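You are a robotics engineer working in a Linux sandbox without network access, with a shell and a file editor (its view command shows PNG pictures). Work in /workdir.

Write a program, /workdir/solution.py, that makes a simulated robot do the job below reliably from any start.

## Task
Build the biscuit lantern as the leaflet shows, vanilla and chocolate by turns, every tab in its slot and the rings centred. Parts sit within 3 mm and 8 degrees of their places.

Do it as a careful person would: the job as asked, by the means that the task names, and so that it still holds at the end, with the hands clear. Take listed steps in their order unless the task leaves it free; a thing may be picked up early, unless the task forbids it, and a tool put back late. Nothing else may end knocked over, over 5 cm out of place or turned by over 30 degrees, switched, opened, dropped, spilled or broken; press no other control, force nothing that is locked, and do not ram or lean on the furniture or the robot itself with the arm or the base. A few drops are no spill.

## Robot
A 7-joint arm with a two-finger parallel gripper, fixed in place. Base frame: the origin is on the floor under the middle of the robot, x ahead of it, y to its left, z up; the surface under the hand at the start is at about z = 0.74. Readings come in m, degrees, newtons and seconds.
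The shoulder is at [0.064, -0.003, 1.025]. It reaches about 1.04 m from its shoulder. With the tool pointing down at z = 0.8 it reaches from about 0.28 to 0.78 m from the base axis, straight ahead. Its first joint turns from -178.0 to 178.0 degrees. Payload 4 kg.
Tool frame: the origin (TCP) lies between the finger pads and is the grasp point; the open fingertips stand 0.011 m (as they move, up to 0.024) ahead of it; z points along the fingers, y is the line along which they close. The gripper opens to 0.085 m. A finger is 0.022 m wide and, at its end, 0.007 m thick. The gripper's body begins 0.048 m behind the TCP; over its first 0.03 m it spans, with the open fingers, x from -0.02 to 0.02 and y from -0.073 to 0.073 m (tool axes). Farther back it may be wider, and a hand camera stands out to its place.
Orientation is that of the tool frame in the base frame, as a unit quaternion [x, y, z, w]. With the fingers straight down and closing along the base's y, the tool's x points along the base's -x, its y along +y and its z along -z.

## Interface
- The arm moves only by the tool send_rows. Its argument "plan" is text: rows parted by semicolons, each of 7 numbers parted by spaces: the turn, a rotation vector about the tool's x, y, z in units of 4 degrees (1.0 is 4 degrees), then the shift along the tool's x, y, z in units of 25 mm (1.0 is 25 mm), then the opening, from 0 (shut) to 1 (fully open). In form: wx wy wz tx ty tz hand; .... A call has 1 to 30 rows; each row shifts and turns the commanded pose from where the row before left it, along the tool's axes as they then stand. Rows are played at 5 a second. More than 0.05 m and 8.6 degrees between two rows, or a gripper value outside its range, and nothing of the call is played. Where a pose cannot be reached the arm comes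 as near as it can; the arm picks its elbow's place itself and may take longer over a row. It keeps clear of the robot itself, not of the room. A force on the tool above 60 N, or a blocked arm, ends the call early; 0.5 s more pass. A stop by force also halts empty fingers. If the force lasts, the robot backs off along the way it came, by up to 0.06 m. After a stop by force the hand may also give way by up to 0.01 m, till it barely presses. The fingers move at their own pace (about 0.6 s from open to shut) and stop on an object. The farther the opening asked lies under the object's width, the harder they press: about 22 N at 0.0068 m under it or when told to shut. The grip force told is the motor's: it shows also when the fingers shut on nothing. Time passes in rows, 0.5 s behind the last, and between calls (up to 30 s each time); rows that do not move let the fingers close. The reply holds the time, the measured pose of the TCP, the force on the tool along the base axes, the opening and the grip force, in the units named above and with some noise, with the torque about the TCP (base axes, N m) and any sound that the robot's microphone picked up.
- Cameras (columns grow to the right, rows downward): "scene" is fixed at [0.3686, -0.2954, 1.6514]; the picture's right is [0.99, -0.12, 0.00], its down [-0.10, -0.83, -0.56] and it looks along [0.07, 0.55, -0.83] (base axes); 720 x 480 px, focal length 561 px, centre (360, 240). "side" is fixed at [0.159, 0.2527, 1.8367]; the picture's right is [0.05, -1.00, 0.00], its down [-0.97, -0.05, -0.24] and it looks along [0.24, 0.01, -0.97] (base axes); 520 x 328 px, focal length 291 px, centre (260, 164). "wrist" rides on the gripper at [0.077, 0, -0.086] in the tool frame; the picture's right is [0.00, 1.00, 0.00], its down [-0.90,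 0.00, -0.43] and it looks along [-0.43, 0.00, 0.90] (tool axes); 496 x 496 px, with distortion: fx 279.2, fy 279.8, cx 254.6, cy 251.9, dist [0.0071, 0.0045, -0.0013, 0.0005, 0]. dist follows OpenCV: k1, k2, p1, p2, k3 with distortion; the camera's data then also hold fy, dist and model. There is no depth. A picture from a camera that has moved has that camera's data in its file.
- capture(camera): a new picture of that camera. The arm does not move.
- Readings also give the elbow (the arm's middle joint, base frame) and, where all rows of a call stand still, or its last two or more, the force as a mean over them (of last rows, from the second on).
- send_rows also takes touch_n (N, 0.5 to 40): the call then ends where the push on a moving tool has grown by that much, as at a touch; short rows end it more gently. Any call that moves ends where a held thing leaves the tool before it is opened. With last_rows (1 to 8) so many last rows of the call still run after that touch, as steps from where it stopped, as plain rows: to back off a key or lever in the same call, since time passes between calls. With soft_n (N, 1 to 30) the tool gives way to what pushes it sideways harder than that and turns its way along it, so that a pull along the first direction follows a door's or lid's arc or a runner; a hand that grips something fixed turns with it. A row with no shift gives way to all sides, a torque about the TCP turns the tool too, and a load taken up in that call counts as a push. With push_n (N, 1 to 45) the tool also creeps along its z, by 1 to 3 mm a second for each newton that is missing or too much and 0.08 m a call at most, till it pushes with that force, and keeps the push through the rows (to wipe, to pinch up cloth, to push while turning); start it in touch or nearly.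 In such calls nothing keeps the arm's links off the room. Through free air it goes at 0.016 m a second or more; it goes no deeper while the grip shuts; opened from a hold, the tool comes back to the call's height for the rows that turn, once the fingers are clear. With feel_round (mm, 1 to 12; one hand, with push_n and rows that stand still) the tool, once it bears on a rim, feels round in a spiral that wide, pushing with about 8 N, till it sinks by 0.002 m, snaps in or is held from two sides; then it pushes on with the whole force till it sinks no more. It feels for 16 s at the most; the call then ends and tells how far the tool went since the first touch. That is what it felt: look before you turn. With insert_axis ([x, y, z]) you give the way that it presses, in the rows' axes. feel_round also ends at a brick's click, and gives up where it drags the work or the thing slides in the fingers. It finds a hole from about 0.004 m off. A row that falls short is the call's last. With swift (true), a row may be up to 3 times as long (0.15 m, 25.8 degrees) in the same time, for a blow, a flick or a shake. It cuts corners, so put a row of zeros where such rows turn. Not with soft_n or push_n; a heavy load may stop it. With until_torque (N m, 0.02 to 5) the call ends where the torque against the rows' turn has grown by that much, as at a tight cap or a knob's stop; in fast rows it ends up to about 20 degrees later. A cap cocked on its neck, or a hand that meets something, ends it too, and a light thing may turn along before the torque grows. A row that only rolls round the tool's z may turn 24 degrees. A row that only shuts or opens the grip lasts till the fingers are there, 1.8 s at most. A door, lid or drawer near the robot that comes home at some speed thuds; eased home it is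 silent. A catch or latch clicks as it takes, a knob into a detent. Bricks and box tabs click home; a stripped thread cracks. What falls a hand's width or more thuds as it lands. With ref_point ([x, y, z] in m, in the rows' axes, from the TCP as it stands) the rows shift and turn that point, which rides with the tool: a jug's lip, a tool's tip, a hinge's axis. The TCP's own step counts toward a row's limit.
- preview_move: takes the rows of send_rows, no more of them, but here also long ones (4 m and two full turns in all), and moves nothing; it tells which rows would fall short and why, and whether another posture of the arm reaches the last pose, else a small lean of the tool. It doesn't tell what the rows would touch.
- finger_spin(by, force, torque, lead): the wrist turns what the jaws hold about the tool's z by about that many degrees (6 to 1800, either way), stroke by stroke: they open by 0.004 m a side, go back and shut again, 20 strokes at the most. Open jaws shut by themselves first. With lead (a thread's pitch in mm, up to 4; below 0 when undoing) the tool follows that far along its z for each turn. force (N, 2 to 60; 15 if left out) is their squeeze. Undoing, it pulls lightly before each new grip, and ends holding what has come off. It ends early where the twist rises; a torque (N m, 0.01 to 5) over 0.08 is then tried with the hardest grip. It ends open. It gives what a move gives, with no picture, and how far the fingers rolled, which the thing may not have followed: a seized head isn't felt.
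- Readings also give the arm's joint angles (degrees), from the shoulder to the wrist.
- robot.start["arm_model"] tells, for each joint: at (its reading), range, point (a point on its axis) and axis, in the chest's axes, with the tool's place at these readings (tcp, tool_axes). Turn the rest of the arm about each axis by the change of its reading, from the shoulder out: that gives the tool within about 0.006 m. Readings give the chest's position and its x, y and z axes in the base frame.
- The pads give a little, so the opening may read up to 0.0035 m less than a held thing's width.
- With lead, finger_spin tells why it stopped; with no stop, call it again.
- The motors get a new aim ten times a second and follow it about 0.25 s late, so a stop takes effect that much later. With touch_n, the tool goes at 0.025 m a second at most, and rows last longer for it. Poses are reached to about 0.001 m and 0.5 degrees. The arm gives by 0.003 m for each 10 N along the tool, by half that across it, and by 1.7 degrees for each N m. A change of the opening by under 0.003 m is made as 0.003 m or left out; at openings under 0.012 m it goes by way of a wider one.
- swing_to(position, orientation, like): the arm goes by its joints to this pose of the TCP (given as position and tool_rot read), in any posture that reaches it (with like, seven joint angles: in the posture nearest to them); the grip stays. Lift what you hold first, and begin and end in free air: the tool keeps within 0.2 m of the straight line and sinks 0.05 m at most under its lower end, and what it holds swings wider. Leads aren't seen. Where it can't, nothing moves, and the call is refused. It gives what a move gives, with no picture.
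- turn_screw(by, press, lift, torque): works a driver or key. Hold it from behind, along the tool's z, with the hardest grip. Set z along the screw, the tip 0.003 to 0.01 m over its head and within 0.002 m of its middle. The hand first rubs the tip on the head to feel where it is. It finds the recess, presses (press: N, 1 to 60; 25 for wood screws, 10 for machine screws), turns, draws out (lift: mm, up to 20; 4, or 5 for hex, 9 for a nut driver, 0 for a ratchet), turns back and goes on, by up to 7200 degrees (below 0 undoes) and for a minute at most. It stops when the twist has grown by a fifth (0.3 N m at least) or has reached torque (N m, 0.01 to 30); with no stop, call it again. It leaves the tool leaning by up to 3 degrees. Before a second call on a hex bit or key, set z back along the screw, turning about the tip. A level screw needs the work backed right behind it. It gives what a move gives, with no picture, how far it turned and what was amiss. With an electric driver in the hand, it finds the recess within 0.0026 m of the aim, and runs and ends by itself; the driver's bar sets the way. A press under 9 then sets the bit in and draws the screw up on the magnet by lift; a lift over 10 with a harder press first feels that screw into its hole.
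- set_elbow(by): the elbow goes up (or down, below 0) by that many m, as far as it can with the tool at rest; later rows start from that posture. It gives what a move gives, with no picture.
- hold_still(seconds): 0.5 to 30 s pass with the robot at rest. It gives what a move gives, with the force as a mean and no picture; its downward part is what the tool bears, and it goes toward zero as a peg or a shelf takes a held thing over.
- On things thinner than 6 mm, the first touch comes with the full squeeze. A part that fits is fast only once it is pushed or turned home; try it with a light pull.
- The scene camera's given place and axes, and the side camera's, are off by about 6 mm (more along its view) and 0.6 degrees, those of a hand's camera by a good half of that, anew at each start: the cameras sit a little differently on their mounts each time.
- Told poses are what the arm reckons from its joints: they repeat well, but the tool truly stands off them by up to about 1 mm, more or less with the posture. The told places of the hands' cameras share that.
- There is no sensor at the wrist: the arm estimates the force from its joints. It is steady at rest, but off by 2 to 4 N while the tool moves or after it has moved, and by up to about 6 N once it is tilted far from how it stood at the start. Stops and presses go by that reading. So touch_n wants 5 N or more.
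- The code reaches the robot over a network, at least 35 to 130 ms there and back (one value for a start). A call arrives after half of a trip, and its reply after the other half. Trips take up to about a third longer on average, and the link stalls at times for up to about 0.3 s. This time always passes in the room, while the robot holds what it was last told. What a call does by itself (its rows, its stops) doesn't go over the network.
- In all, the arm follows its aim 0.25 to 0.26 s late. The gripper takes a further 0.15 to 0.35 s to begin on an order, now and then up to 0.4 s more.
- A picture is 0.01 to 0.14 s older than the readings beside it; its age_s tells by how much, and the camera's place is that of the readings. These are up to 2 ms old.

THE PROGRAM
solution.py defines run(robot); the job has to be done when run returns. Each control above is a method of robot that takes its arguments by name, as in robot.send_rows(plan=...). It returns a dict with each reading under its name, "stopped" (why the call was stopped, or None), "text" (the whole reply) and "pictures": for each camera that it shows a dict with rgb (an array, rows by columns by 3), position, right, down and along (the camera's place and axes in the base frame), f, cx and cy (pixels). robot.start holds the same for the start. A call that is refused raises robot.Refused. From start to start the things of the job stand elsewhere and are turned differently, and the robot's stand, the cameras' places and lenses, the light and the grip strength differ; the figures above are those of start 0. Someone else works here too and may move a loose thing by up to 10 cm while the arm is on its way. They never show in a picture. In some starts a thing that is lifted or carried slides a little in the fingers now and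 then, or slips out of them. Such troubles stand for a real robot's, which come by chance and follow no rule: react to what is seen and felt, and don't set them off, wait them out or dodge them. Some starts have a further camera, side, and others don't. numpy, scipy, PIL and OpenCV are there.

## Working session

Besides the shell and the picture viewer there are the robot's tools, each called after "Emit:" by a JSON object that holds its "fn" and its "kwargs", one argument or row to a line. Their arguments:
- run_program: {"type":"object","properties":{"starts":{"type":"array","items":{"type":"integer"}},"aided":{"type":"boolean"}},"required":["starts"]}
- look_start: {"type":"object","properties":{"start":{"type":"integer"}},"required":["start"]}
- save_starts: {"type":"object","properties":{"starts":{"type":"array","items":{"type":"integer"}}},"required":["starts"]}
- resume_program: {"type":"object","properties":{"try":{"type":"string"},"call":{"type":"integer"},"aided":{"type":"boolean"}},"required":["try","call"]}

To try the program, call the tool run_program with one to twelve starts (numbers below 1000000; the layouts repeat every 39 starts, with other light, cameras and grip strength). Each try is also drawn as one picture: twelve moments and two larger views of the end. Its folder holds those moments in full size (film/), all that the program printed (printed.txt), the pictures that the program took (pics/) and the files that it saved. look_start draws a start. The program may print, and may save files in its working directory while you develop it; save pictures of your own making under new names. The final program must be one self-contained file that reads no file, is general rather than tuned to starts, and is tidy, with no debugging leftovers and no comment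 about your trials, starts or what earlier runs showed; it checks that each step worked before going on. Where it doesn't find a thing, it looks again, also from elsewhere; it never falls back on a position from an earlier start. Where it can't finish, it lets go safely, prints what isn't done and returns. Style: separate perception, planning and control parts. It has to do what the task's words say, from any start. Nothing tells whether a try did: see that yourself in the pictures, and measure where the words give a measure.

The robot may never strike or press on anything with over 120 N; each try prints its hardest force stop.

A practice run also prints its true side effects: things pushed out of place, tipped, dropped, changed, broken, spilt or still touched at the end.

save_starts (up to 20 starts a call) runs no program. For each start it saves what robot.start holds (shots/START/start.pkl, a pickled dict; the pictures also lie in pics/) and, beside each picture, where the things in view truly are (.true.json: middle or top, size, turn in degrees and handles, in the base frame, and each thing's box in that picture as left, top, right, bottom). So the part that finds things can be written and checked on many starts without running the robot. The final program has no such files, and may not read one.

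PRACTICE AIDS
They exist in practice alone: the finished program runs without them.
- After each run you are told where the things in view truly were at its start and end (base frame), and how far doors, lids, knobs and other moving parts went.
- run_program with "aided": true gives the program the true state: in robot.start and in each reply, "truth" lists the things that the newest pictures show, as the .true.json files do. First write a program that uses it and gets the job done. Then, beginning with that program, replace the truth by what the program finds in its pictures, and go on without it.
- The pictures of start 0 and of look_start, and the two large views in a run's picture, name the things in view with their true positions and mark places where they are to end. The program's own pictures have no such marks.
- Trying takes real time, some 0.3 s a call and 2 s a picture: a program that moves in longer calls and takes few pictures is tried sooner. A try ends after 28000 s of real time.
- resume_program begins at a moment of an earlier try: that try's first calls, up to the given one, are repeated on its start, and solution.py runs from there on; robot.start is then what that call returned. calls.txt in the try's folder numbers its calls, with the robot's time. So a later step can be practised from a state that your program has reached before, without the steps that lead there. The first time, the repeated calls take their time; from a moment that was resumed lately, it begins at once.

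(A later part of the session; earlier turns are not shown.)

```bash
cd /workdir && cat src/c*.py src/d*.py
```

```text
# The hand, in the tool's axes.

FULL_OPENING = 85 * MM
HALF_PAD = 11 * MM


def tip_ahead(opening):
    """How far the fingertips stand ahead of the TCP: they swing forward as they shut."""
    return 11 * MM + np.sqrt((57.5 * MM) ** 2 - (opening / 2 - 5.6 * MM) ** 2) - 44 * MM


@functools.cache
def fingers_at(half_millimetres):
    y, tip = half_millimetres / 4, tip_ahead(half_millimetres / 2 * MM) / MM
    finger = [box(-11, 11, y, y + 7.5, tip - 38, tip),
              loft([(rectangle(-11, 11, y + 1, y + 21), tip - 42), (rectangle(-7.5, 7.5, y + 3, y + 13.5), tip - 6.5)]),
              loft([(rectangle(-20, 20, 7, 62 + y / 3.5), -72), (rectangle(-17, 17, y + 2, y + 30), tip - 40)])]
    return Shape(finger + [solid.moved(turn(z=180)) for solid in finger] + [box(-22, 22, -68, 68, -90, -64)])


def fingers_shape(opening):
    return fingers_at(round(min(opening, FULL_OPENING) / MM * 2))


@functools.cache
def hand_points(opening):
    return np.vstack([fingers_shape(opening).skin, WRIST.skin])


WRIST = Shape([lathe([(46, -300), (46, -95), (38, -78)], 12), box(-58, 0, -30, 30, -130, -84),
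               box(30, 97, -26, 26, -126, -78), lathe([(78, -230), (78, -160)], 12)], spacing=3 * MM)


class Grip:
    """A way to hold a part: the tool's pose in the part's axes, the width held, and how much it is disliked."""

    def __init__(self, tool, width, slack, cost):
        self.tool = tool
        self.width = width
        self.approach_opening = min(width + 2 * slack, FULL_OPENING)
        self.release_opening = min(width + 9 * MM, FULL_OPENING)
        self.cost = cost


def grips(closing, down, deepest, width, tilts, cost=0.0, slack=8.0):
    """Grips that close along `closing` and reach along `down` to the point `deepest` (mm), tilted by each of `tilts`."""
    closing, down = unit(closing), unit(down)
    side = np.cross(closing, down)
    found = []
    for tilt in tilts:
        cos, sin = np.cos(np.radians(tilt)), np.sin(np.radians(tilt))
        along = down * cos + side * sin
        tips = np.array(deepest) * MM + HALF_PAD * (side * cos * np.clip(tilt / 30, -1, 1) - down * abs(sin))
        tool = frame(tips - along * tip_ahead(width * MM), np.c_[np.cross(closing, along), closing, along])
        found += [Grip(tool @ turn(z=flip), width * MM, slack * MM, cost) for flip in (0, 180)]
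    return found


# The parts. Each has z up as it stands in the lantern.

class Kind:
    """A kind of thing: its shape, the turns that leave it alike, the ways it can rest flat or lean, and the ways to hold it.

    It sinks into its seat by `depth`, with `play` along its x and y; the hand keeps `berth` more away from it (all mm).
    """

    def __init__(self, name, shape, turns=1, rests=(), leans=(), holds=(), depth=0, play=(1.2, 1.2), berth=0):
        self.name = name
        self.soft = shape.colour in FLAVOURS
        self.shape = shape
        self.depth = depth * MM
        self.play = np.array(play) * MM
        self.berth = berth * MM
        self.alike = [turn(z=360 * k / turns) for k in range(turns)]
        self.rests = [np.eye(4), *rests]
        self.leans = list(leans)
        self.grips = list(holds)
        self.colours = {shape.colour, *(colour for colour, _ in shape.patches)} - {None}

    def probes(self):
        """A few points on the thing, by colour."""
        coloured = [(self.shape.colour, solid) for solid in self.shape.solids if self.shape.colour] + self.shape.patches
        points = {colour: [] for colour in self.colours}
        for k, (colour, solid) in enumerate(coloured):
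            skin = solid.skin(self.shape.radius / 12)[len(solid.corners):]
            for other, patch in coloured[k + 1:]:
                skin = skin[(other == colour) | (patch.gap(skin) > 0.5 * MM)]
            points[colour] += list(skin)
        total = sum(map(len, points.values()))
        return [(colour, np.random.default_rng(0).permutation(found)[:12 + 70 * len(found) // total])
                for colour, found in sorted(points.items())]


FLAVOURS = ("vanilla", "chocolate")
X, Y, Z = np.eye(3)
SMALL_TILTS = (0, -8, 8, -16, 16, -24, 24, -32, 32)
LARGE_TILTS = (-40, 40, -50, 50, -60, 60)
FLAT = [turn(x=90), turn(x=-90)]
ON_EDGE = [turn(y=90), turn(y=-90)]

THIN = 6.5
SLOT_RADIUS = 48.25
WINDOW_HEIGHT = 80
BASE_THICKNESS = 12
ROOF_THICKNESS = 14
RING_THICKNESS = 11
BASE_ABOVE_TABLE = 24 * MM
TRAY_HEIGHT = 10 * MM
TAB_PLAY = (2.0, 1.0)


def hexagon(thickness, colour, patches=()):
    slot = rectangle(SLOT_RADIUS - 4.15, SLOT_RADIUS + 4.15, -13.6, 13.6)
    slots = [carry(turn(z=60 * k), at_height(slot, 0))[:, :2] for k in range(6)]
    return Shape([prism(circle(71.6, 6, 30), -thickness, 0, slots + [circle(19.55)])], colour, patches=patches)


def tab(length):
    root = rectangle(-12.5, 12.5, -THIN / 2, THIN / 2)
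    return loft([(rectangle(-10.5, 10.5, -1.3, 1.3), -length), (root, 2.7 - length), (root, 0)])


def window(colour, pane):
    arch = mirrored([(12.9, 15.8), (12.9, 48.6), (9.6, 55.8), (0, 68.5)])
    body = slab(rectangle(-24, 24, 0, WINDOW_HEIGHT), THIN, [arch])
    upper_tab = tab(6).moved(shift(z=WINDOW_HEIGHT * MM) @ turn(y=180))
    shape = Shape([body, tab(11), upper_tab], colour, patches=[(pane, slab(arch, THIN + 0.2))])
    holds = grips(Y, -Z, (0, 0, 58), THIN, SMALL_TILTS) + grips(X, -Z, (0, 0, 55), 48, SMALL_TILTS + LARGE_TILTS[:2], 2.5)
    for side in (1, -1):
        holds += grips(Y, -Z, (12 * side, 0, 56), THIN, (40 * side, 50 * side), 3)
        holds += grips(X, side * Y, (0, 2.3 * side, 58), 48, [-side * tilt for tilt in (30, 40, 50, 60)], 3)
    return Kind(colour + " window", shape, 2, FLAT + ON_EDGE, [turn(y=180)], holds, 11, TAB_PLAY)


def leaf(colour):
    shape = Shape([slab(mirrored([(16.8, 0), (16.8, 14.6), (15.9, 19), (7.9, 26.8), (0, 33.7)]), THIN), tab(7)], colour, MM)
    holds = grips(X, -Z, (0, 0, 6), 34, SMALL_TILTS) + grips(Y, -Z, (0, 0, 12), THIN, SMALL_TILTS + LARGE_TILTS[:4], 2)
    for side in (1, -1):
        holds += grips(X, -Z, (0, 5 * side, 6), 34, (0, -8 * side, -16 * side), 0.2)
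        holds += grips(X, side * Y, (0, 2.3 * side, 8), 34, [-side * tilt for tilt in (30, 40, 50, 60)], 3)
    return Kind(colour + " leaf", shape, 2, FLAT + ON_EDGE, [turn(y=133), turn(y=-133)], holds, 7, TAB_PLAY)


def ring(name, colour, radius, hole):
    outline = circle(radius * np.where(np.arange(32) % 2, 1, 0.967))
    shape = Shape([prism(outline, -RING_THICKNESS, 0, [circle(hole)])], colour, crisp=False)
    return Kind(name + " ring", shape, 16, (), [turn(x=20), turn(x=90)], grips(Y, -Z, (0, 0, -8.5), radius * 1.96, SMALL_TILTS))


def candle():
    flame = lathe([(1.6, 31.5), (4.1, 38), (1.7, 47.1)], 12)
    shape = Shape([lathe([(17.5, 0), (18.2, 3), (18.2, 31.5)], 32), flame], "white", patches=[("gold", flame)])
    holds = grips(Y, -Z, (0, 0, 15), 36.5, SMALL_TILTS + LARGE_TILTS) + grips(Y, -Z, (-4, 0, 15), 36.5, (70, 80))
    return Kind("candle", shape, 24, FLAT[:1], [turn(x=24)], holds, 12)


def finial():
    outer, inner = np.radians(np.linspace(-90, 60.4, 14)), np.radians(np.linspace(46, -90, 12)[1:])
    half = np.vstack([np.c_[16 * np.cos(outer), 29.5 + 16 * np.sin(outer)],
                      np.c_[11.4 * np.cos(inner), 35.2 + 11.4 * np.sin(inner)]])
    shape = Shape([lathe([(3.6, -16), (4.3, -14.3), (4.3, 0)], 12), lathe([(8.6, 0), (9.2, 10.6), (7, 15)]),
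                   slab(mirrored(half.round(3)), 6.1)], "gold", MM)
    holds = grips(Y, -Z, (0, 0, 17), 6.1, SMALL_TILTS + LARGE_TILTS[:4], slack=10)
    for side, roll in itertools.product((1, -1), (0, -20, 20)):
        holds += grips(heading(roll), side * heading(roll + 90), (0, 3.5 * side, 29.5), 32,
                       [-side * tilt for tilt in (30, 40, 50, 60, 70)], 3 + abs(roll) / 20)
    holds += grips(X, Y, (0, 3.5, 29.5), 32, (-12,), 3) + grips(X, -Y, (0, -3.5, 29.5), 32, (12,), 3)
    return Kind("finial", shape, 2, (), [turn(x=80) @ turn(z=roll) for roll in (0, -25, 25, 90)], holds, 16)


PLATE_RIM = [box(66, 74, -14, 14, -9, -8).moved(turn(z=60 * k)) for k in range(6)]
BASE = Kind("base", hexagon(BASE_THICKNESS - 1, "chocolate", [("blue", solid) for solid in PLATE_RIM]), 6)
PLATE = Kind("plate", Shape([prism(circle(80, 16), -24, -11)], spacing=4 * MM))
ROOF = Kind("roof", hexagon(ROOF_THICKNESS, "vanilla"), 6, holds=grips(X, -Z, (39.1, 0, -11.5), 45.5, SMALL_TILTS[:5]),
            depth=6, play=(0.6, 0.6))
WINDOWS = {"vanilla": window("vanilla", "red"), "chocolate": window("chocolate", "gold")}
LEAVES = {flavour: leaf(flavour) for flavour in FLAVOURS}
RINGS = [ring("largest", "chocolate", 41, 17), ring("large", "vanilla", 35.5, 14.5),
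         ring("middle", "chocolate", 28.8, 12), ring("small", "vanilla", 22, 8.8), ring("smallest", "chocolate", 14.8, 5.5)]
CANDLE = candle()
FINIAL = finial()


# The rack holds windows and leaves upright in sockets. Its y points to the back of the table, its z = 0 on the table.

RACK_ROWS = [(WINDOWS["vanilla"], 98.7), (WINDOWS["chocolate"], 33.7), (LEAVES["chocolate"], -36.3), (LEAVES["vanilla"], -96.3)]
RACK_PLACES = [(kind, shift(x * MM, y * MM, 22 * MM)) for kind, y in RACK_ROWS for x in (-85, 0, 85)]
RACK_PATCHES = [(colour, solid.moved(place)) for kind, place in RACK_PLACES
                for colour, solid in [(kind.shape.colour, kind.shape.solids[0])] + kind.shape.patches]
RACK = Kind("rack", Shape([box(-139, 139, -185, 133, 0, 10)], spacing=4 * MM, patches=RACK_PATCHES))
SOCKET = Kind("socket", Shape([prism(rectangle(-18.5, 18.5, -9, 9), -12, 0, [rectangle(-13.6, 13.6, -4.2, 4.2)])]), 2)
HOLDER = Kind("holder", Shape([prism(circle(11, 16), -22, 0, [circle(4.8, 16)])]))
HOLDER_PLACE = shift(45 * MM, -156.4 * MM, 32 * MM)
LEAFLET = Kind("leaflet", Shape([box(-201, 201, 0, 1, 0, 293).moved(turn(x=-25))], "white", 5 * MM), berth=20)


# ======================================================================================================================
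# Perception: pictures and model fitting
# ======================================================================================================================

def ramp(values, low, high):
    return np.clip((values - low) / (high - low), 0, 1)


class Camera:
    """What has been learnt about one camera: the error of its told place, and its colour cast."""

    def __init__(self):
        self.correction = np.eye(4)
        self.casts = []

    def colour_maps(self, rgb):
        """How much each pixel looks like each colour of the kit, from 0 to 1, whatever the light."""
        red, green, blue = np.moveaxis(np.log(cv2.GaussianBlur(rgb, (0, 0), 1.0) + 8), -1, 0)
        light = (red + green + blue) / 3
        flavour, warmth = red - 1.8 * green + 0.8 * blue, red - blue
        lit = light > np.percentile(light, 40)
        if len(self.casts) < 9:
            self.casts.append(np.median(flavour[lit]))
        flavour, warmth, light = flavour - np.median(self.casts), warmth - np.median(warmth[lit]), light - np.median(light[lit])
        vanilla = ramp(-flavour, 0.07, 0.17) * ramp(warmth, -0.55, -0.35)
        glossy = 0.7 * ramp(cv2.GaussianBlur(flavour, (0, 0), 1.5), 0.02, 0.08) * ramp(-light, 0.4, 0.7)
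        return {"chocolate": np.maximum(ramp(flavour, 0.09, 0.2), glossy) * ramp(cv2.dilate(flavour, np.ones((5, 5))), 0.9, 0.65),
                "vanilla": vanilla,
                "gold": ramp(-flavour, 0.17, 0.37) * vanilla,
                "red": ramp(flavour, 0.45, 0.7),
                "blue": ramp(-warmth, 0.6, 1.0),
                "white": ramp(light, 0.1, 0.35) * (1 - vanilla) * ramp(warmth, 0.3, 0.1)}


class View:
    """One picture, with its camera's data and, for the hand's camera, the state of the hand."""

    def __init__(self, picture, camera=None, tool=None, opening=None):
        self.rgb = np.asarray(picture["rgb"], np.float32)
        self.size = np.array(self.rgb.shape[1::-1])
        self.focal = np.array([picture["f"], picture.get("fy", picture["f"])])
        self.centre = np.array([picture["cx"], picture["cy"]]) - 0.5
        self.lens = np.asarray(picture.get("dist", np.zeros(5)), float)
        axes = np.c_[picture["right"], picture["down"], picture["along"]]
        self.told = frame(picture["position"], Rotation.from_matrix(axes).as_matrix())
        self.camera = camera or Camera()
        self.tool = tool
        self.opening = opening
        self.smooth = cv2.GaussianBlur(self.rgb, (0, 0), 0.6)
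        self.colours = self.camera.colour_maps(self.rgb)
        self.tints = {}

    @property
    def pose(self):
        return self.told @ self.camera.correction

    def pixels(self, points):
        """Pixels of points given in the camera's axes."""
        x, y = np.moveaxis(points[..., :2] / np.maximum(points[..., 2:], 0.01), -1, 0)
        k1, k2, p1, p2, k3 = self.lens
        r2 = np.minimum(x * x + y * y, 3.0)
        scale = 1 + r2 * (k1 + r2 * (k2 + r2 * k3))
        u = x * scale + 2 * p1 * x * y + p2 * (r2 + 2 * x * x)
        v = y * scale + 2 * p2 * x * y + p1 * (r2 + 2 * y * y)
        return np.stack([u, v], -1) * self.focal + self.centre

    def project(self, points):
        return self.pixels(carry(inverse(self.pose), points))

    def rays(self, pixels):
        matrix = np.array([[self.focal[0], 0, self.centre[0]], [0, self.focal[1], self.centre[1]], [0, 0, 1]])
        flat = cv2.undistortPoints(np.asarray(pixels, float).reshape(-1, 1, 2), matrix, self.lens).reshape(-1, 2)
        return unit(np.c_[flat, np.ones(len(flat))] @ self.pose[:3, :3].T)

    def on_level(self, pixels, z):
        """Where the rays of these pixels meet the level z."""
        rays, eye = self.rays(pixels), self.pose[:3, 3]
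        return eye + rays * (z - eye[2]) / np.minimum(rays[:, 2:], -1e-3)

    def shows(self, pixels, margin=0):
        return np.all((pixels >= margin) & (pixels <= self.size - 1 - margin), axis=-1)

    def tinted(self, colours):
        """How much each pixel is at or beside any of these colours."""
        key = frozenset(colours)
        if key not in self.tints:
            self.tints[key] = cv2.dilate(np.max([self.colours[colour] for colour in colours], 0), np.ones((5, 5)))
        return self.tints[key]

    def hand(self):
        """The hand as a thing that blocks this view: a list of (shape, pose)."""
        return [] if self.tool is None else [(fingers_shape(self.opening), self.tool)]

    def silhouette(self, shape, pose):
        """The pixels that a shape covers, holes and hollows included."""
        mask = np.zeros(self.rgb.shape[:2], np.uint8)
        for solid in shape.solids:
            corners = carry(inverse(self.pose) @ pose, solid.corners)
            if corners[:, 2].min() > 0.005:
                cv2.fillConvexPoly(mask, cv2.convexHull(self.pixels(corners).clip(-3000, 3000).round().astype(np.int32)), 1)
        return mask


def sample(image, pixels):
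    flat = np.asarray(pixels, np.float32).reshape(-1, 2)
    rows = -(-len(flat) // 1000)
    grid = np.resize(flat, (rows, 1000, 2))
    values = cv2.remap(image, grid, None, cv2.INTER_LINEAR, borderMode=cv2.BORDER_REPLICATE)
    return values.reshape((rows * 1000,) + image.shape[2:])[:len(flat)].reshape(pixels.shape[:-1] + image.shape[2:])


def in_sight(view, points, blockers):
    """Which points (base frame) the view shows past the blockers, a list of (shape, pose)."""
    eye = view.pose[:3, 3]
    local = carry(inverse(view.pose), points)
    seen = (local[:, 2] > 0.02) & view.shows(view.pixels(local), 4)
    rays = unit(points - eye)
    for shape, pose in blockers:
        middle = carry(pose, shape.middle) - eye
        near = seen & (middle @ middle - (rays @ middle) ** 2 < shape.radius ** 2)
        if near.any():
            back = inverse(pose)
            seen[near] = ~shape.hides(carry(back, eye), carry(back, points[near]))
    return seen


def outline_marks(view, shape, pose, blockers, creases):
    """The shape's edge marks that the view should show: points, directions, and which of them lie on its outline."""
    eye = carry(inverse(pose), view.pose[:3, 3])
    found = []
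    for solid, marks in zip(shape.solids, shape.marks):
        points, along, left, right, hole = np.split(marks, (3, 6, 9, 12), 1)
        towards = unit(eye - points)
        facing = np.c_[(left * towards).sum(1), (right * towards).sum(1)]
        rim = facing[:, 0] * facing[:, 1] < 0
        sharp = (left * right).sum(1) < 0.6
        keep = rim | (sharp & (facing.min(1) > 0.12) & creases & shape.crisp)
        keep &= ~sharp | (np.where(hole[:, 0], facing[:, 0], facing.max(1)) > 0.12)
        keep &= np.abs((along * towards).sum(1)) < 0.95
        keep[keep] = ~shape.hides(eye, points[keep], but=solid)
        found.append(np.c_[points, along * np.where(facing[:, :1] > 0, 1, -1), rim][keep])
    found = np.vstack(found)
    found = found[in_sight(view, carry(pose, found[:, :3]), blockers)]
    return found[:, :3], found[:, 3:6], found[:, 6] > 0


class Sighting:
    """The edges of one shape in one view: where the model puts them and where the picture has them."""

    def __init__(self, view, shape, pose, blockers, reach):
        self.view = view
        self.points, along, self.rim = outline_marks(view, shape, pose, blockers, creases=reach < 5)
        self.count = len(self.points)
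        if self.count:
            self._search(shape, pose, along, reach)

    def _search(self, shape, pose, along, reach):
        view, step = self.view, 0.5
        self.expected = view.project(carry(pose, self.points))
        tangent = unit(view.project(carry(pose, self.points + along * 0.1 * MM)) - self.expected)
        self.normal = np.c_[-tangent[:, 1], tangent[:, 0]]
        offsets = np.arange(-reach - 3, reach + 3.01, step)
        line = self.expected[:, None] + offsets[:, None] * self.normal[:, None]
        profile = np.mean([sample(view.smooth, line + side * tangent[:, None]) for side in (-1, 0, 1)], 0)
        contrast = np.linalg.norm(np.gradient(profile, step, axis=1), axis=2)
        merit = np.minimum(contrast / (profile.mean(2) + 30) / 0.08, 4) ** 0.5
        self.bounds = np.zeros(0)
        if shape.colour:
            inside = sample(view.colours[shape.colour], line)
            for colour, solid in shape.patches:
                if solid in shape.solids and (on := solid.gap(self.points) < 0.1 * MM).any():
                    inside[on] = sample(view.colours[colour], line[on])
            drop = np.roll(inside, 4, 1) - np.roll(inside, -4, 1)
            self.bounds = drop[self.rim, len(offsets) // 2]
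            merit *= np.where(self.rim[:, None], np.clip(0.35 + drop, 0.05, 1), 0.5)
        peak = (contrast >= np.roll(contrast, 1, 1)) & (contrast > np.roll(contrast, -1, 1)) & (contrast > 1.5)
        merit *= peak & (np.abs(offsets) <= reach)
        best = (merit * np.exp(-0.5 * (offsets / (0.7 * reach)) ** 2)).argmax(1).clip(1, len(offsets) - 2)
        rows = np.arange(self.count)
        before, at, after = (contrast[rows, best + k] for k in (-1, 0, 1))
        fine = np.clip(0.5 * (before - after) / np.minimum(before - 2 * at + after, -1e-6), -0.5, 0.5)
        self.offset = offsets[best] + fine * step
        self.weight = np.minimum(merit[rows, best], 1.0)

    def errors(self, placing):
        """How far (px) the found edges lie outside the model's, were the shape at `placing` in the camera's axes."""
        moved = self.view.pixels(carry(placing, self.points)) - self.expected
        return self.offset - (moved * self.normal).sum(1)


class Fit:
    """The result of an alignment, with three measures from 0 to 1.

    support is the share of the models' edges that the pictures bear out; key is the same, but with each edge counted by
    how much the result rests on it; outline tells how sharply the things' colours end where their outlines should be.
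    """

    def __init__(self, values, support=0.0, key=0.0, outline=0.0):
        self.values = values
        self.support = support
        self.key = key
        self.outline = outline


def align(subjects, spread, reaches):
    """Finds the values that lay the models' edges on the pictures' edges.

    subjects(values) lists (view, shape, pose, blockers); spread is how far each value may be from zero.
    """
    spread = np.asarray(spread, float)
    values = np.zeros(len(spread))

    def placings(at):
        return [inverse(view.pose) @ pose for view, _, pose, _ in subjects(at)]

    for reach in reaches:
        sightings = [Sighting(*subject, reach) for subject in subjects(values)]
        used = [k for k, sighting in enumerate(sightings) if sighting.count]
        if not used:
            return Fit(values)

        def errors(at):
            placed = placings(at)
            return np.concatenate([sightings[k].errors(placed[k]) for k in used])

        weight = np.concatenate([sightings[k].weight for k in used])
        base = errors(values)
        slopes = np.array([(base - errors(values + step)) / 1e-3 for step in np.diag(spread) * 1e-3]).T
        change = np.zeros(len(values))
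        for scale in np.geomspace(reach, max(reach / 5, 0.5), 6):
            left = base - slopes @ change
            trust = weight / (1 + (left / scale) ** 2) ** 2 / (4 * max(scale, 0.5) ** 2)
            system = slopes.T @ (slopes * trust[:, None]) + np.eye(len(values))
            change = np.linalg.solve(system, slopes.T @ (trust * base) - values / spread)
        values = values + change * spread
    borne_out = np.exp(-(errors(values) / 1.2) ** 2) * ramp(weight, 0.05, 0.3)
    bounds = np.concatenate([sightings[k].bounds for k in used])
    leverage = (slopes * np.linalg.solve(slopes.T @ slopes + np.eye(len(values)), slopes.T).T).sum(1) + 1e-9
    return Fit(values, borne_out.sum() / max(len(borne_out), 60), borne_out @ leverage / leverage.sum(),
               max(bounds.sum(), 0) / max(len(bounds), 40))
```

```bash
cd /workdir && cat src/e*.py
```

```text
# ======================================================================================================================
# Perception: finding things
# ======================================================================================================================

SURE = 0.55
LIKELY = 0.43
ROBOT_RADIUS = 0.17
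DENT = 0.3 * MM
SLIDE = np.array([4 * MM, 6 * MM, 9])


class Thing:
    """A thing of some kind, its pose where that is known, and other spots at which it may be."""

    def __init__(self, kind, pose=None):
        self.kind = kind
        self.shape = kind.shape
        self.pose = pose
        self.leads = []

    @property
    def middle(self):
        return carry(self.pose, self.shape.middle)

    @property
    def foot(self):
        return carry(self.pose, self.shape.corners)[:, 2].min()

    def lose(self, spot):
        """Forgets the pose; the thing is likeliest to be near this spot."""
        self.pose = None
        self.leads.insert(0, np.array(spot))


class Evidence:
    """Where some views show a kind's colours that no known thing accounts for."""

    def __init__(self, kind, views, known):
        self.kind = kind
        self.views = views
        self.maps = []
        for view in views:
            free = np.ones(view.rgb.shape[:2], np.float32)
            for thing in known:
                if thing.shape.colour:
                    coloured = view.tinted(thing.kind.colours) if thing.kind is not LEAFLET else 1
                    free *= 1 - coloured * cv2.dilate(view.silhouette(thing.shape, thing.pose), np.ones((7, 7)))
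            for shape, pose in view.hand():
                free *= 1 - cv2.dilate(view.silhouette(shape, pose), np.ones((9, 9)))
            free[[0, -1]] = free[:, [0, -1]] = 0
            self.maps.append({colour: np.dstack([view.colours[colour] * free, free]) for colour in kind.colours})

    def share(self, colour, points):
        """For groups of points (last but one axis), the share that falls on the colour, over all views."""
        total = np.zeros(points.shape[:-2] + (2,))
        for view, maps in zip(self.views, self.maps):
            back = inverse(view.pose)
            ahead = carry(back, points[..., 0, :])
            near = (ahead[..., 2] > 0.03) & view.shows(view.pixels(ahead), -150)
            if near.any():
                total[near] += sample(maps[colour], view.pixels(carry(back, points[near]))).mean(-2)
        return total[..., 0] / (total[..., 1] + 0.15 * len(self.views) ** 0.7)

    def score(self, poses):
        """How well the kind lies on its colours at each of these poses."""
        poses = np.asarray(poses)
        shares = [self.share(colour, np.einsum("nij,mj->nmi", poses[:, :3, :3], points) + poses[:, None, :3, 3])
                  for colour, points in self.kind.probes]
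        return np.average(shares, 0, [len(points) for _, points in self.kind.probes])

    def seeds(self, colour, radius, levels, around, within):
        """The likeliest spots for a patch of this colour and size, near a point and at these heights."""
        cell = max(3 * MM, radius / 12)
        steps = np.arange(-within, within, cell)
        grid = np.stack(np.meshgrid(steps, steps, indexing="ij"), -1) + around[:2]
        size = int(radius / cell) | 1
        found = []
        for z in levels:
            spots = np.dstack([grid, np.full(grid.shape[:2], z)])
            share = self.share(colour, spots[:, :, None]) ** 2
            share = cv2.GaussianBlur(share, (0, 0), size / 2) - cv2.GaussianBlur(share, (0, 0), size * 1.2)
            peaks = (share == cv2.dilate(share, np.ones((2 * size + 1,) * 2))) & (share > 0.01)
            peaks &= (np.hypot(*np.meshgrid(steps, steps)) < within) & (np.linalg.norm(grid, axis=2) > ROBOT_RADIUS)
            found += zip(share[peaks], spots[peaks])
        seeds = []
        for _, spot in sorted(found, key=lambda peak: -peak[0]):
            if all(np.linalg.norm(spot - seed) > radius for seed in seeds):
                seeds.append(spot)
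        return seeds[:5]

    def swarm(self, seed, rest, floors, rng):
        """The best pose near the seed: resting in one way on one of the floors, or, with no rest given, in any way."""
        shape, count = self.kind.shape, 1500 if rest is None else 300
        middles = seed + rng.normal(0, shape.radius * 0.4, (count, 3))
        if rest is None:
            axes = Rotation.random(count, rng).as_matrix()
            freedom = np.ones(6)
        else:
            axes = Rotation.from_euler("z", rng.uniform(0, 2 * np.pi, (count, 1))).as_matrix() @ rest[:3, :3]
            middles[:, 2] = rng.choice(floors, count) - ((shape.corners - shape.middle) @ rest[2, :3]).min()
            freedom = np.array([1, 1, 0, 0, 0, 1.0])
        poses = np.tile(np.eye(4), (count, 1, 1))
        for step in np.geomspace(0.2, 0.015, 7):
            poses[:, :3, :3], poses[:, :3, 3] = axes, middles - axes @ shape.middle
            scores = self.score(poses)
            best = np.argsort(-scores)[np.arange(count) % (count // 12)]
            change = rng.normal(0, step, (count, 6)) * freedom
            change[:count // 12] = 0
            axes = Rotation.from_rotvec(change[:, 3:] * 1.5).as_matrix() @ axes[best]
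            middles = middles[best] + change[:, :3] * shape.radius
        return scores.max(), poses[scores.argmax()]

    def confidence(self, pose, fit):
        return float(fit.support ** 0.6 * (fit.outline * self.score([pose])[0]) ** 0.2)


def spread(across, up, tilt, yaw):
    """How unsure a pose is, in mm and degrees."""
    return np.array([across * MM, across * MM, up * MM, tilt, tilt, yaw])


class Scene:
    """What is known about the table and the things on it."""

    def __init__(self):
        self.table = 0.74
        self.rng = np.random.default_rng(1)
        self.things = []
        self.base, self.plate, self.rack, self.holder, self.leaflet = map(self.add, (BASE, PLATE, RACK, HOLDER, LEAFLET))
        self.sockets = [self.add(SOCKET) for _ in RACK_PLACES]
        self.racked = [self.add(kind) for kind, _ in RACK_PLACES]
        self.parts = self.racked + [self.add(kind) for kind in [ROOF, FINIAL, CANDLE, *RINGS]]
        self.lantern = [self.base, self.plate]

    def add(self, kind):
        self.things.append(Thing(kind))
        return self.things[-1]

    def known(self, *but):
        return [thing for thing in self.things if thing.pose is not None and thing not in but]

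    def loose(self, kind=None):
        return [part for part in self.parts if part not in self.lantern and kind in (None, part.kind)]

    def blockers(self, view, *but):
        return view.hand() + [(thing.shape, thing.pose) for thing in self.known(*but) if thing is not self.leaflet]

    def floors(self, around, within):
        """The levels on which a thing may lie near a point."""
        tops = [thing.pose[2, 3] for thing in self.lantern if thing.kind in (BASE, ROOF) and thing.pose is not None
                and np.linalg.norm((thing.pose[:3, 3] - around)[:2]) < within + 0.07]
        return [self.table, self.table + TRAY_HEIGHT] + tops

    def gaps(self, points, *but):
        """How far each point is from the known things, up to 30 mm."""
        gaps = np.full(len(points), 30 * MM)
        for thing in self.known(*but):
            near = ((points - thing.middle) ** 2).sum(1) < (thing.shape.radius + 30 * MM + thing.kind.berth) ** 2
            if near.any():
                gap = thing.shape.gap(carry(inverse(thing.pose), points[near])) - thing.kind.berth
                gaps[near] = np.minimum(gaps[near], gap)
        return gaps

    # One thing

    def fit(self, thing, pose, views, unsure, reaches):
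        """The thing's pose near the given one that agrees best with the views' edges, and that fit."""
        pivot = shift(*thing.shape.middle)
        blockers = [self.blockers(view, thing) for view in views]

        def posed(values):
            return nudged(pose @ pivot, values) @ inverse(pivot)

        fit = align(lambda values: [(view, thing.shape, posed(values), blocked) for view, blocked in zip(views, blockers)],
                    unsure, reaches)
        return posed(fit.values), fit

    def rested(self, thing, pose):
        """The pose set flat on the floor or in the stand that it nearly rests on, or None where there is none."""
        up = max((pose[:3, :3] @ rest[2, :3] for rest in thing.kind.rests), key=lambda up: up[2])
        pivot = shift(*thing.shape.middle)
        level = nudged(pose @ pivot, np.r_[0, 0, 0, turn_of(turn_onto(up, UP))]) @ inverse(pivot)
        foot = carry(level, thing.shape.corners)[:, 2].min()
        stands = [stand.pose[2, 3] - level[2, 3] for stand in self.sockets + [self.holder]
                  if stand.pose is not None and distance(stand.pose, level) < 10 * MM and tilt_of(level) < 1]
        drop = min(stands or [floor - foot for floor in self.floors(level[:3, 3], 0)], key=abs)
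        return raised(level, drop) if angle_between(up, UP) < 10 and (stands or abs(drop) < 5 * MM) else None

    def refine(self, thing, pose, views):
        """The fit of a thing at rest near this pose, or a free fit where that agrees better with the views."""
        free = self.fit(thing, pose, views, spread(6, 4, 10, 12), (8, 5, 3, 2, 2))
        starts = [(self.rested(thing, pose), 4, (8, 5, 3, 2)), (self.rested(thing, free[0]), 2, (4, 2, 2))]
        fits = [self.fit(thing, start, views, spread(across, 0.3, 0.01, 8), reaches)
                for start, across, reaches in starts if start is not None]
        flat = max(fits, key=lambda fit: fit[1].support + fit[1].key, default=free)
        return flat if flat[1].support + flat[1].key > free[1].support + free[1].key - 0.16 else free

    def search(self, thing, views, around, within, fallen=False):
        """Places where the views may show the thing: a list of (confidence, pose), the best first."""
        evidence = Evidence(thing.kind, views, self.known(thing))
        floors = self.floors(around, within) if fallen else [self.table + TRAY_HEIGHT, self.table]
        levels = [floor + rise for floor in floors for rise in {5 * MM, np.clip(thing.shape.middle[2], 5 * MM, 35 * MM)}]
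        rests = thing.kind.rests + thing.kind.leans + [None] * 3 * fallen
        found = []
        for seed in evidence.seeds(thing.shape.colour, thing.shape.radius, levels, around, within):
            guesses = [evidence.swarm(seed, rest, floors, self.rng) for rest in rests]
            guesses.sort(key=lambda guess: -guess[0])
            fits = [self.refine(thing, pose, views) for score, pose in guesses[:4] if score > max(0.2, guesses[0][0] - 0.25)]
            found += sorted(((evidence.confidence(*fit), fit[0]) for fit in fits), key=lambda lead: -lead[0])[:1]
        return sorted(found, key=lambda lead: -lead[0])

    def track(self, thing, views):
        """Brings a loose thing's pose up to date from close views. Tells whether the last of them shows it."""
        pose, _ = self.refine(thing, thing.pose, views)
        _, fit = self.fit(thing, pose, views[-1:], spread(0.5, 0.5, 0.5, 0.5), (2,))
        confidence = Evidence(thing.kind, views[-1:], self.known(thing)).confidence(pose, fit)
        shown = fit.support > 0.7 or (fit.support > 0.52 and confidence > LIKELY)
        if shown:
            thing.pose = nearest_alike(thing.kind, pose, thing.pose)
        return shown

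    def find(self, thing, views, around, within, fallen=False, least=LIKELY):
        """Searches the views for a thing and keeps the likeliest places. Tells whether there is any."""
        poses = [pose for confidence, pose in self.search(thing, views, around, within, fallen) if confidence > least]
        if poses:
            thing.pose, thing.leads = poses[0], [pose[:3, 3] for pose in poses[1:3]]
        return bool(poses)

    # Groups of things

    def fit_group(self, things, views, unsure, reaches, held=()):
        """The common move that lays some things on the views' edges, and that fit."""
        pivot = frame(things[0].pose[:3, 3])
        blockers = {(view, thing): self.blockers(view, thing) + [(shape, view.tool @ pose) for shape, pose in held]
                    for view in views for thing in things}

        def move(values):
            return nudged(pivot, values) @ inverse(pivot)

        fit = align(lambda values: [(view, thing.shape, move(values) @ thing.pose, blocked)
                                    for (view, thing), blocked in blockers.items()], unsure, reaches)
        return move(fit.values), fit

    def move_lantern(self, move):
        for thing in self.lantern:
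            thing.pose = move @ thing.pose

    def find_base(self, views, around, within):
        """Finds the base, wherever it was before, and moves what stands on it along."""
        evidence = Evidence(BASE, views, [])
        height = self.table + BASE_ABOVE_TABLE
        old = [thing.pose for thing in self.lantern]
        for thing in self.lantern:
            thing.pose = None
        found = []
        for seed in evidence.seeds("chocolate", BASE.shape.radius, [height], around, within):
            guess = evidence.swarm(seed, np.eye(4), [height + BASE.shape.corners[:, 2].min()], self.rng)[1]
            pose, fit = self.fit(self.base, guess, views, spread(8, 6, 0.01, 12), (10, 7, 5, 3, 2))
            found.append((evidence.confidence(pose, fit), pose))
        confidence, pose = max(found, key=lambda lead: lead[0], default=(0, None))
        for thing, before in zip(self.lantern, old):
            thing.pose = before
        if confidence < LIKELY:
            return False
        if old[0] is None:
            self.base.pose = self.plate.pose = pose
        else:
            self.move_lantern(nearest_alike(BASE, pose, old[0]) @ inverse(old[0]))
        return True

    def calibrate(self, camera, views, height_known):
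        """Finds where the hand's camera truly sits, and the base with it, from views of the base."""
        told, pose = camera.correction, self.base.pose
        if not height_known:
            pose = raised(pose, self.table + BASE_ABOVE_TABLE - pose[2, 3])

        def subjects(values):
            camera.correction = told @ nudged(np.eye(4), values[:6])
            return [(view, BASE.shape, nudged(pose, values[6:]), self.blockers(view, self.base)) for view in views]

        fit = align(subjects, np.r_[spread(4, 6, 0.5, 0.5), spread(8, 3 if height_known else 0.3, 0.01, 5)], (10, 6, 4, 3, 2, 2))
        self.base.pose = self.plate.pose = subjects(fit.values)[0][2]
        self.table = self.base.pose[2, 3] - BASE_ABOVE_TABLE
        return fit.support > 0.6

    def find_rack(self, views):
        """Finds the rack by its windows' panes, and notes which of its sockets hold a part."""
        evidence = Evidence(RACK, views, self.lantern)
        guesses = [] if self.rack.pose is None else [self.rack.pose]
        for kind in WINDOWS.values():
            for seed in evidence.seeds(kind.shape.patches[0][0], 15 * MM, [self.table + 60 * MM], self.base.middle, 0.6):
                guesses += [shift(seed[0], seed[1], self.table + place[2, 3]) @ turn(z=yaw) @ inverse(place)
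                            for yaw in range(0, 360, 3) for other, place in RACK_PLACES if other is kind]
        if not guesses:
            return False
        guess = guesses[np.argmax(evidence.score(guesses))]
        fit = align(lambda values: [(view, kind.shape, nudged(guess, values) @ place, view.hand())
                                    for view in views for kind, place in RACK_PLACES], spread(8, 0.2, 0.01, 4), (8, 5, 3, 2))
        if fit.support < 0.45:
            return False
        self.rack.pose = nudged(guess, fit.values)
        self.holder.pose = self.rack.pose @ HOLDER_PLACE
        for socket, part, (_, place) in zip(self.sockets, self.racked, RACK_PLACES):
            socket.pose = self.rack.pose @ place
            if part not in self.lantern:
                part.pose = socket.pose
        return True

    def find_leaflet(self, views):
        """Finds the leaflet, which stands behind the base and faces the front."""
        evidence = Evidence(LEAFLET, views, [])
        behind = frame(np.r_[self.base.pose[:2, 3], self.table], self.rack.pose[:3, :3])
        guesses = [behind @ shift(x, y) @ turn(z=yaw) for x in np.arange(-0.2, 0.2, 0.015)
                   for y in np.arange(0.1, 0.4, 0.015) for yaw in (-10, -5, 0, 5, 10)]
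        rims = [evidence.score([guess @ shift(*step) for guess in guesses]) for step in ((0, -0.03), (0.03, 0), (-0.03, 0))]
        guess = guesses[np.argmax(evidence.score(guesses) - 0.15 * np.mean(rims, 0))]
        self.leaflet.pose = self.fit(self.leaflet, guess, views, spread(15, 0.1, 0.01, 5), (25, 15, 8, 4))[0]

    def follow(self, seat, views, held=()):
        """Brings a seat's pose up to date from views of its landmarks. Tells whether they show these."""
        move, fit = self.fit_group(seat.landmarks, views, spread(1.5, 1, 0.05, 0.7), (5, 3, 2, 2), held)
        if fit.support < 0.55:
            wide = self.fit_group(seat.landmarks, views, spread(8, 1, 0.05, 5), (20, 12, 7, 4, 2, 2), held)
            move, fit = wide if wide[1].support > fit.support + 0.15 else (move, fit)
        if fit.support > 0.4 and seat.host in self.lantern:
            self.move_lantern(move)
        elif fit.support > 0.4:
            seat.host.pose = move @ seat.host.pose
        return fit.support > 0.4

    def seated(self, part, seat, views):
        """Measures a part that should be in its seat. Tells whether it is there, within the task's bounds."""
        pivot = shift(*part.shape.middle)
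        pose, fit = self.fit(part, seat.pose, views, spread(2, 0.3, 0.01, 3), (6, 4, 2, 2))
        free = self.fit(part, seat.pose, views, spread(2, 2, 4, 4), (8, 5, 3, 2, 2))
        if free[1].support + free[1].key > fit.support + fit.key + 0.16:
            pose, fit = free
        error = difference(pose @ pivot, seat.pose @ pivot)
        is_round = len(part.kind.alike) > 6
        angle = np.linalg.norm(error[3:5] if is_round else error[3:])
        there = fit.support > 0.45 and np.linalg.norm(error[:2]) < 2 * MM and abs(error[2]) < 2.5 * MM and angle < 6
        part.pose = frame(np.r_[pose[:2, 3], seat.pose[2, 3]], seat.pose[:3, :3]) if there and is_round else pose
        if fit.support <= 0.45:
            part.lose(seat.pose[:3, 3])
        return there

    # A part in the hand

    def fit_held(self, thing, in_hand, width, view):
        """The pose of a held part in the tool's axes, and that fit. The pads dent it; it can slide and turn between them."""
        blockers = self.blockers(view, thing)
        askew = 0.7 if thing.kind.soft else 2.0

        def fit_in_hand(posed, unsure, reaches):
            return align(lambda values: [(view, thing.shape, view.tool @ posed(values), blockers)], unsure, reaches)

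        def refined(start):
            def dented(values):
                return nudged(np.eye(4), values) @ np.diag([1, 1 - (DENT + values[6]) / width, 1, 1]) @ start

            fit = fit_in_hand(dented, (1.5 * MM, 0.6 * MM, 1.5 * MM, askew, 1.5, askew, 0.6 * MM), (5, 3, 2, 2))
            return nudged(np.eye(4), fit.values) @ start, dented(fit.values), fit

        def slide(along, down, twist):
            return shift(along, 0, down) @ turn(y=twist)

        def slid(start, reaches):
            fit = fit_in_hand(lambda values: slide(*(start + values)) @ shown, (4 * MM, 4 * MM, 6), reaches)
            total = start + fit.values
            return fit.key + fit.support / 2 - 0.03 * np.sum((total / SLIDE) ** 2), slide(*total)

        pose, shown, fit = refined(in_hand)
        merit, _ = slid(np.zeros(3), (3, 2))
        if merit < 1.27:
            starts = self.rng.normal(0, SLIDE, (40, 3))
            better, change = max((slid(start, (14, 8, 4, 2)) for start in starts), key=lambda found: found[0])
            if better > merit + 0.08:
                pose, _, fit = refined(change @ pose)
        return pose, fit


def nearest_alike(kind, pose, other):
    """Of the poses in which a thing looks the same, the one that is turned least from `other`."""
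    return max((pose @ alike for alike in kind.alike), key=lambda same: np.trace(same[:3, :3].T @ other[:3, :3]))
```

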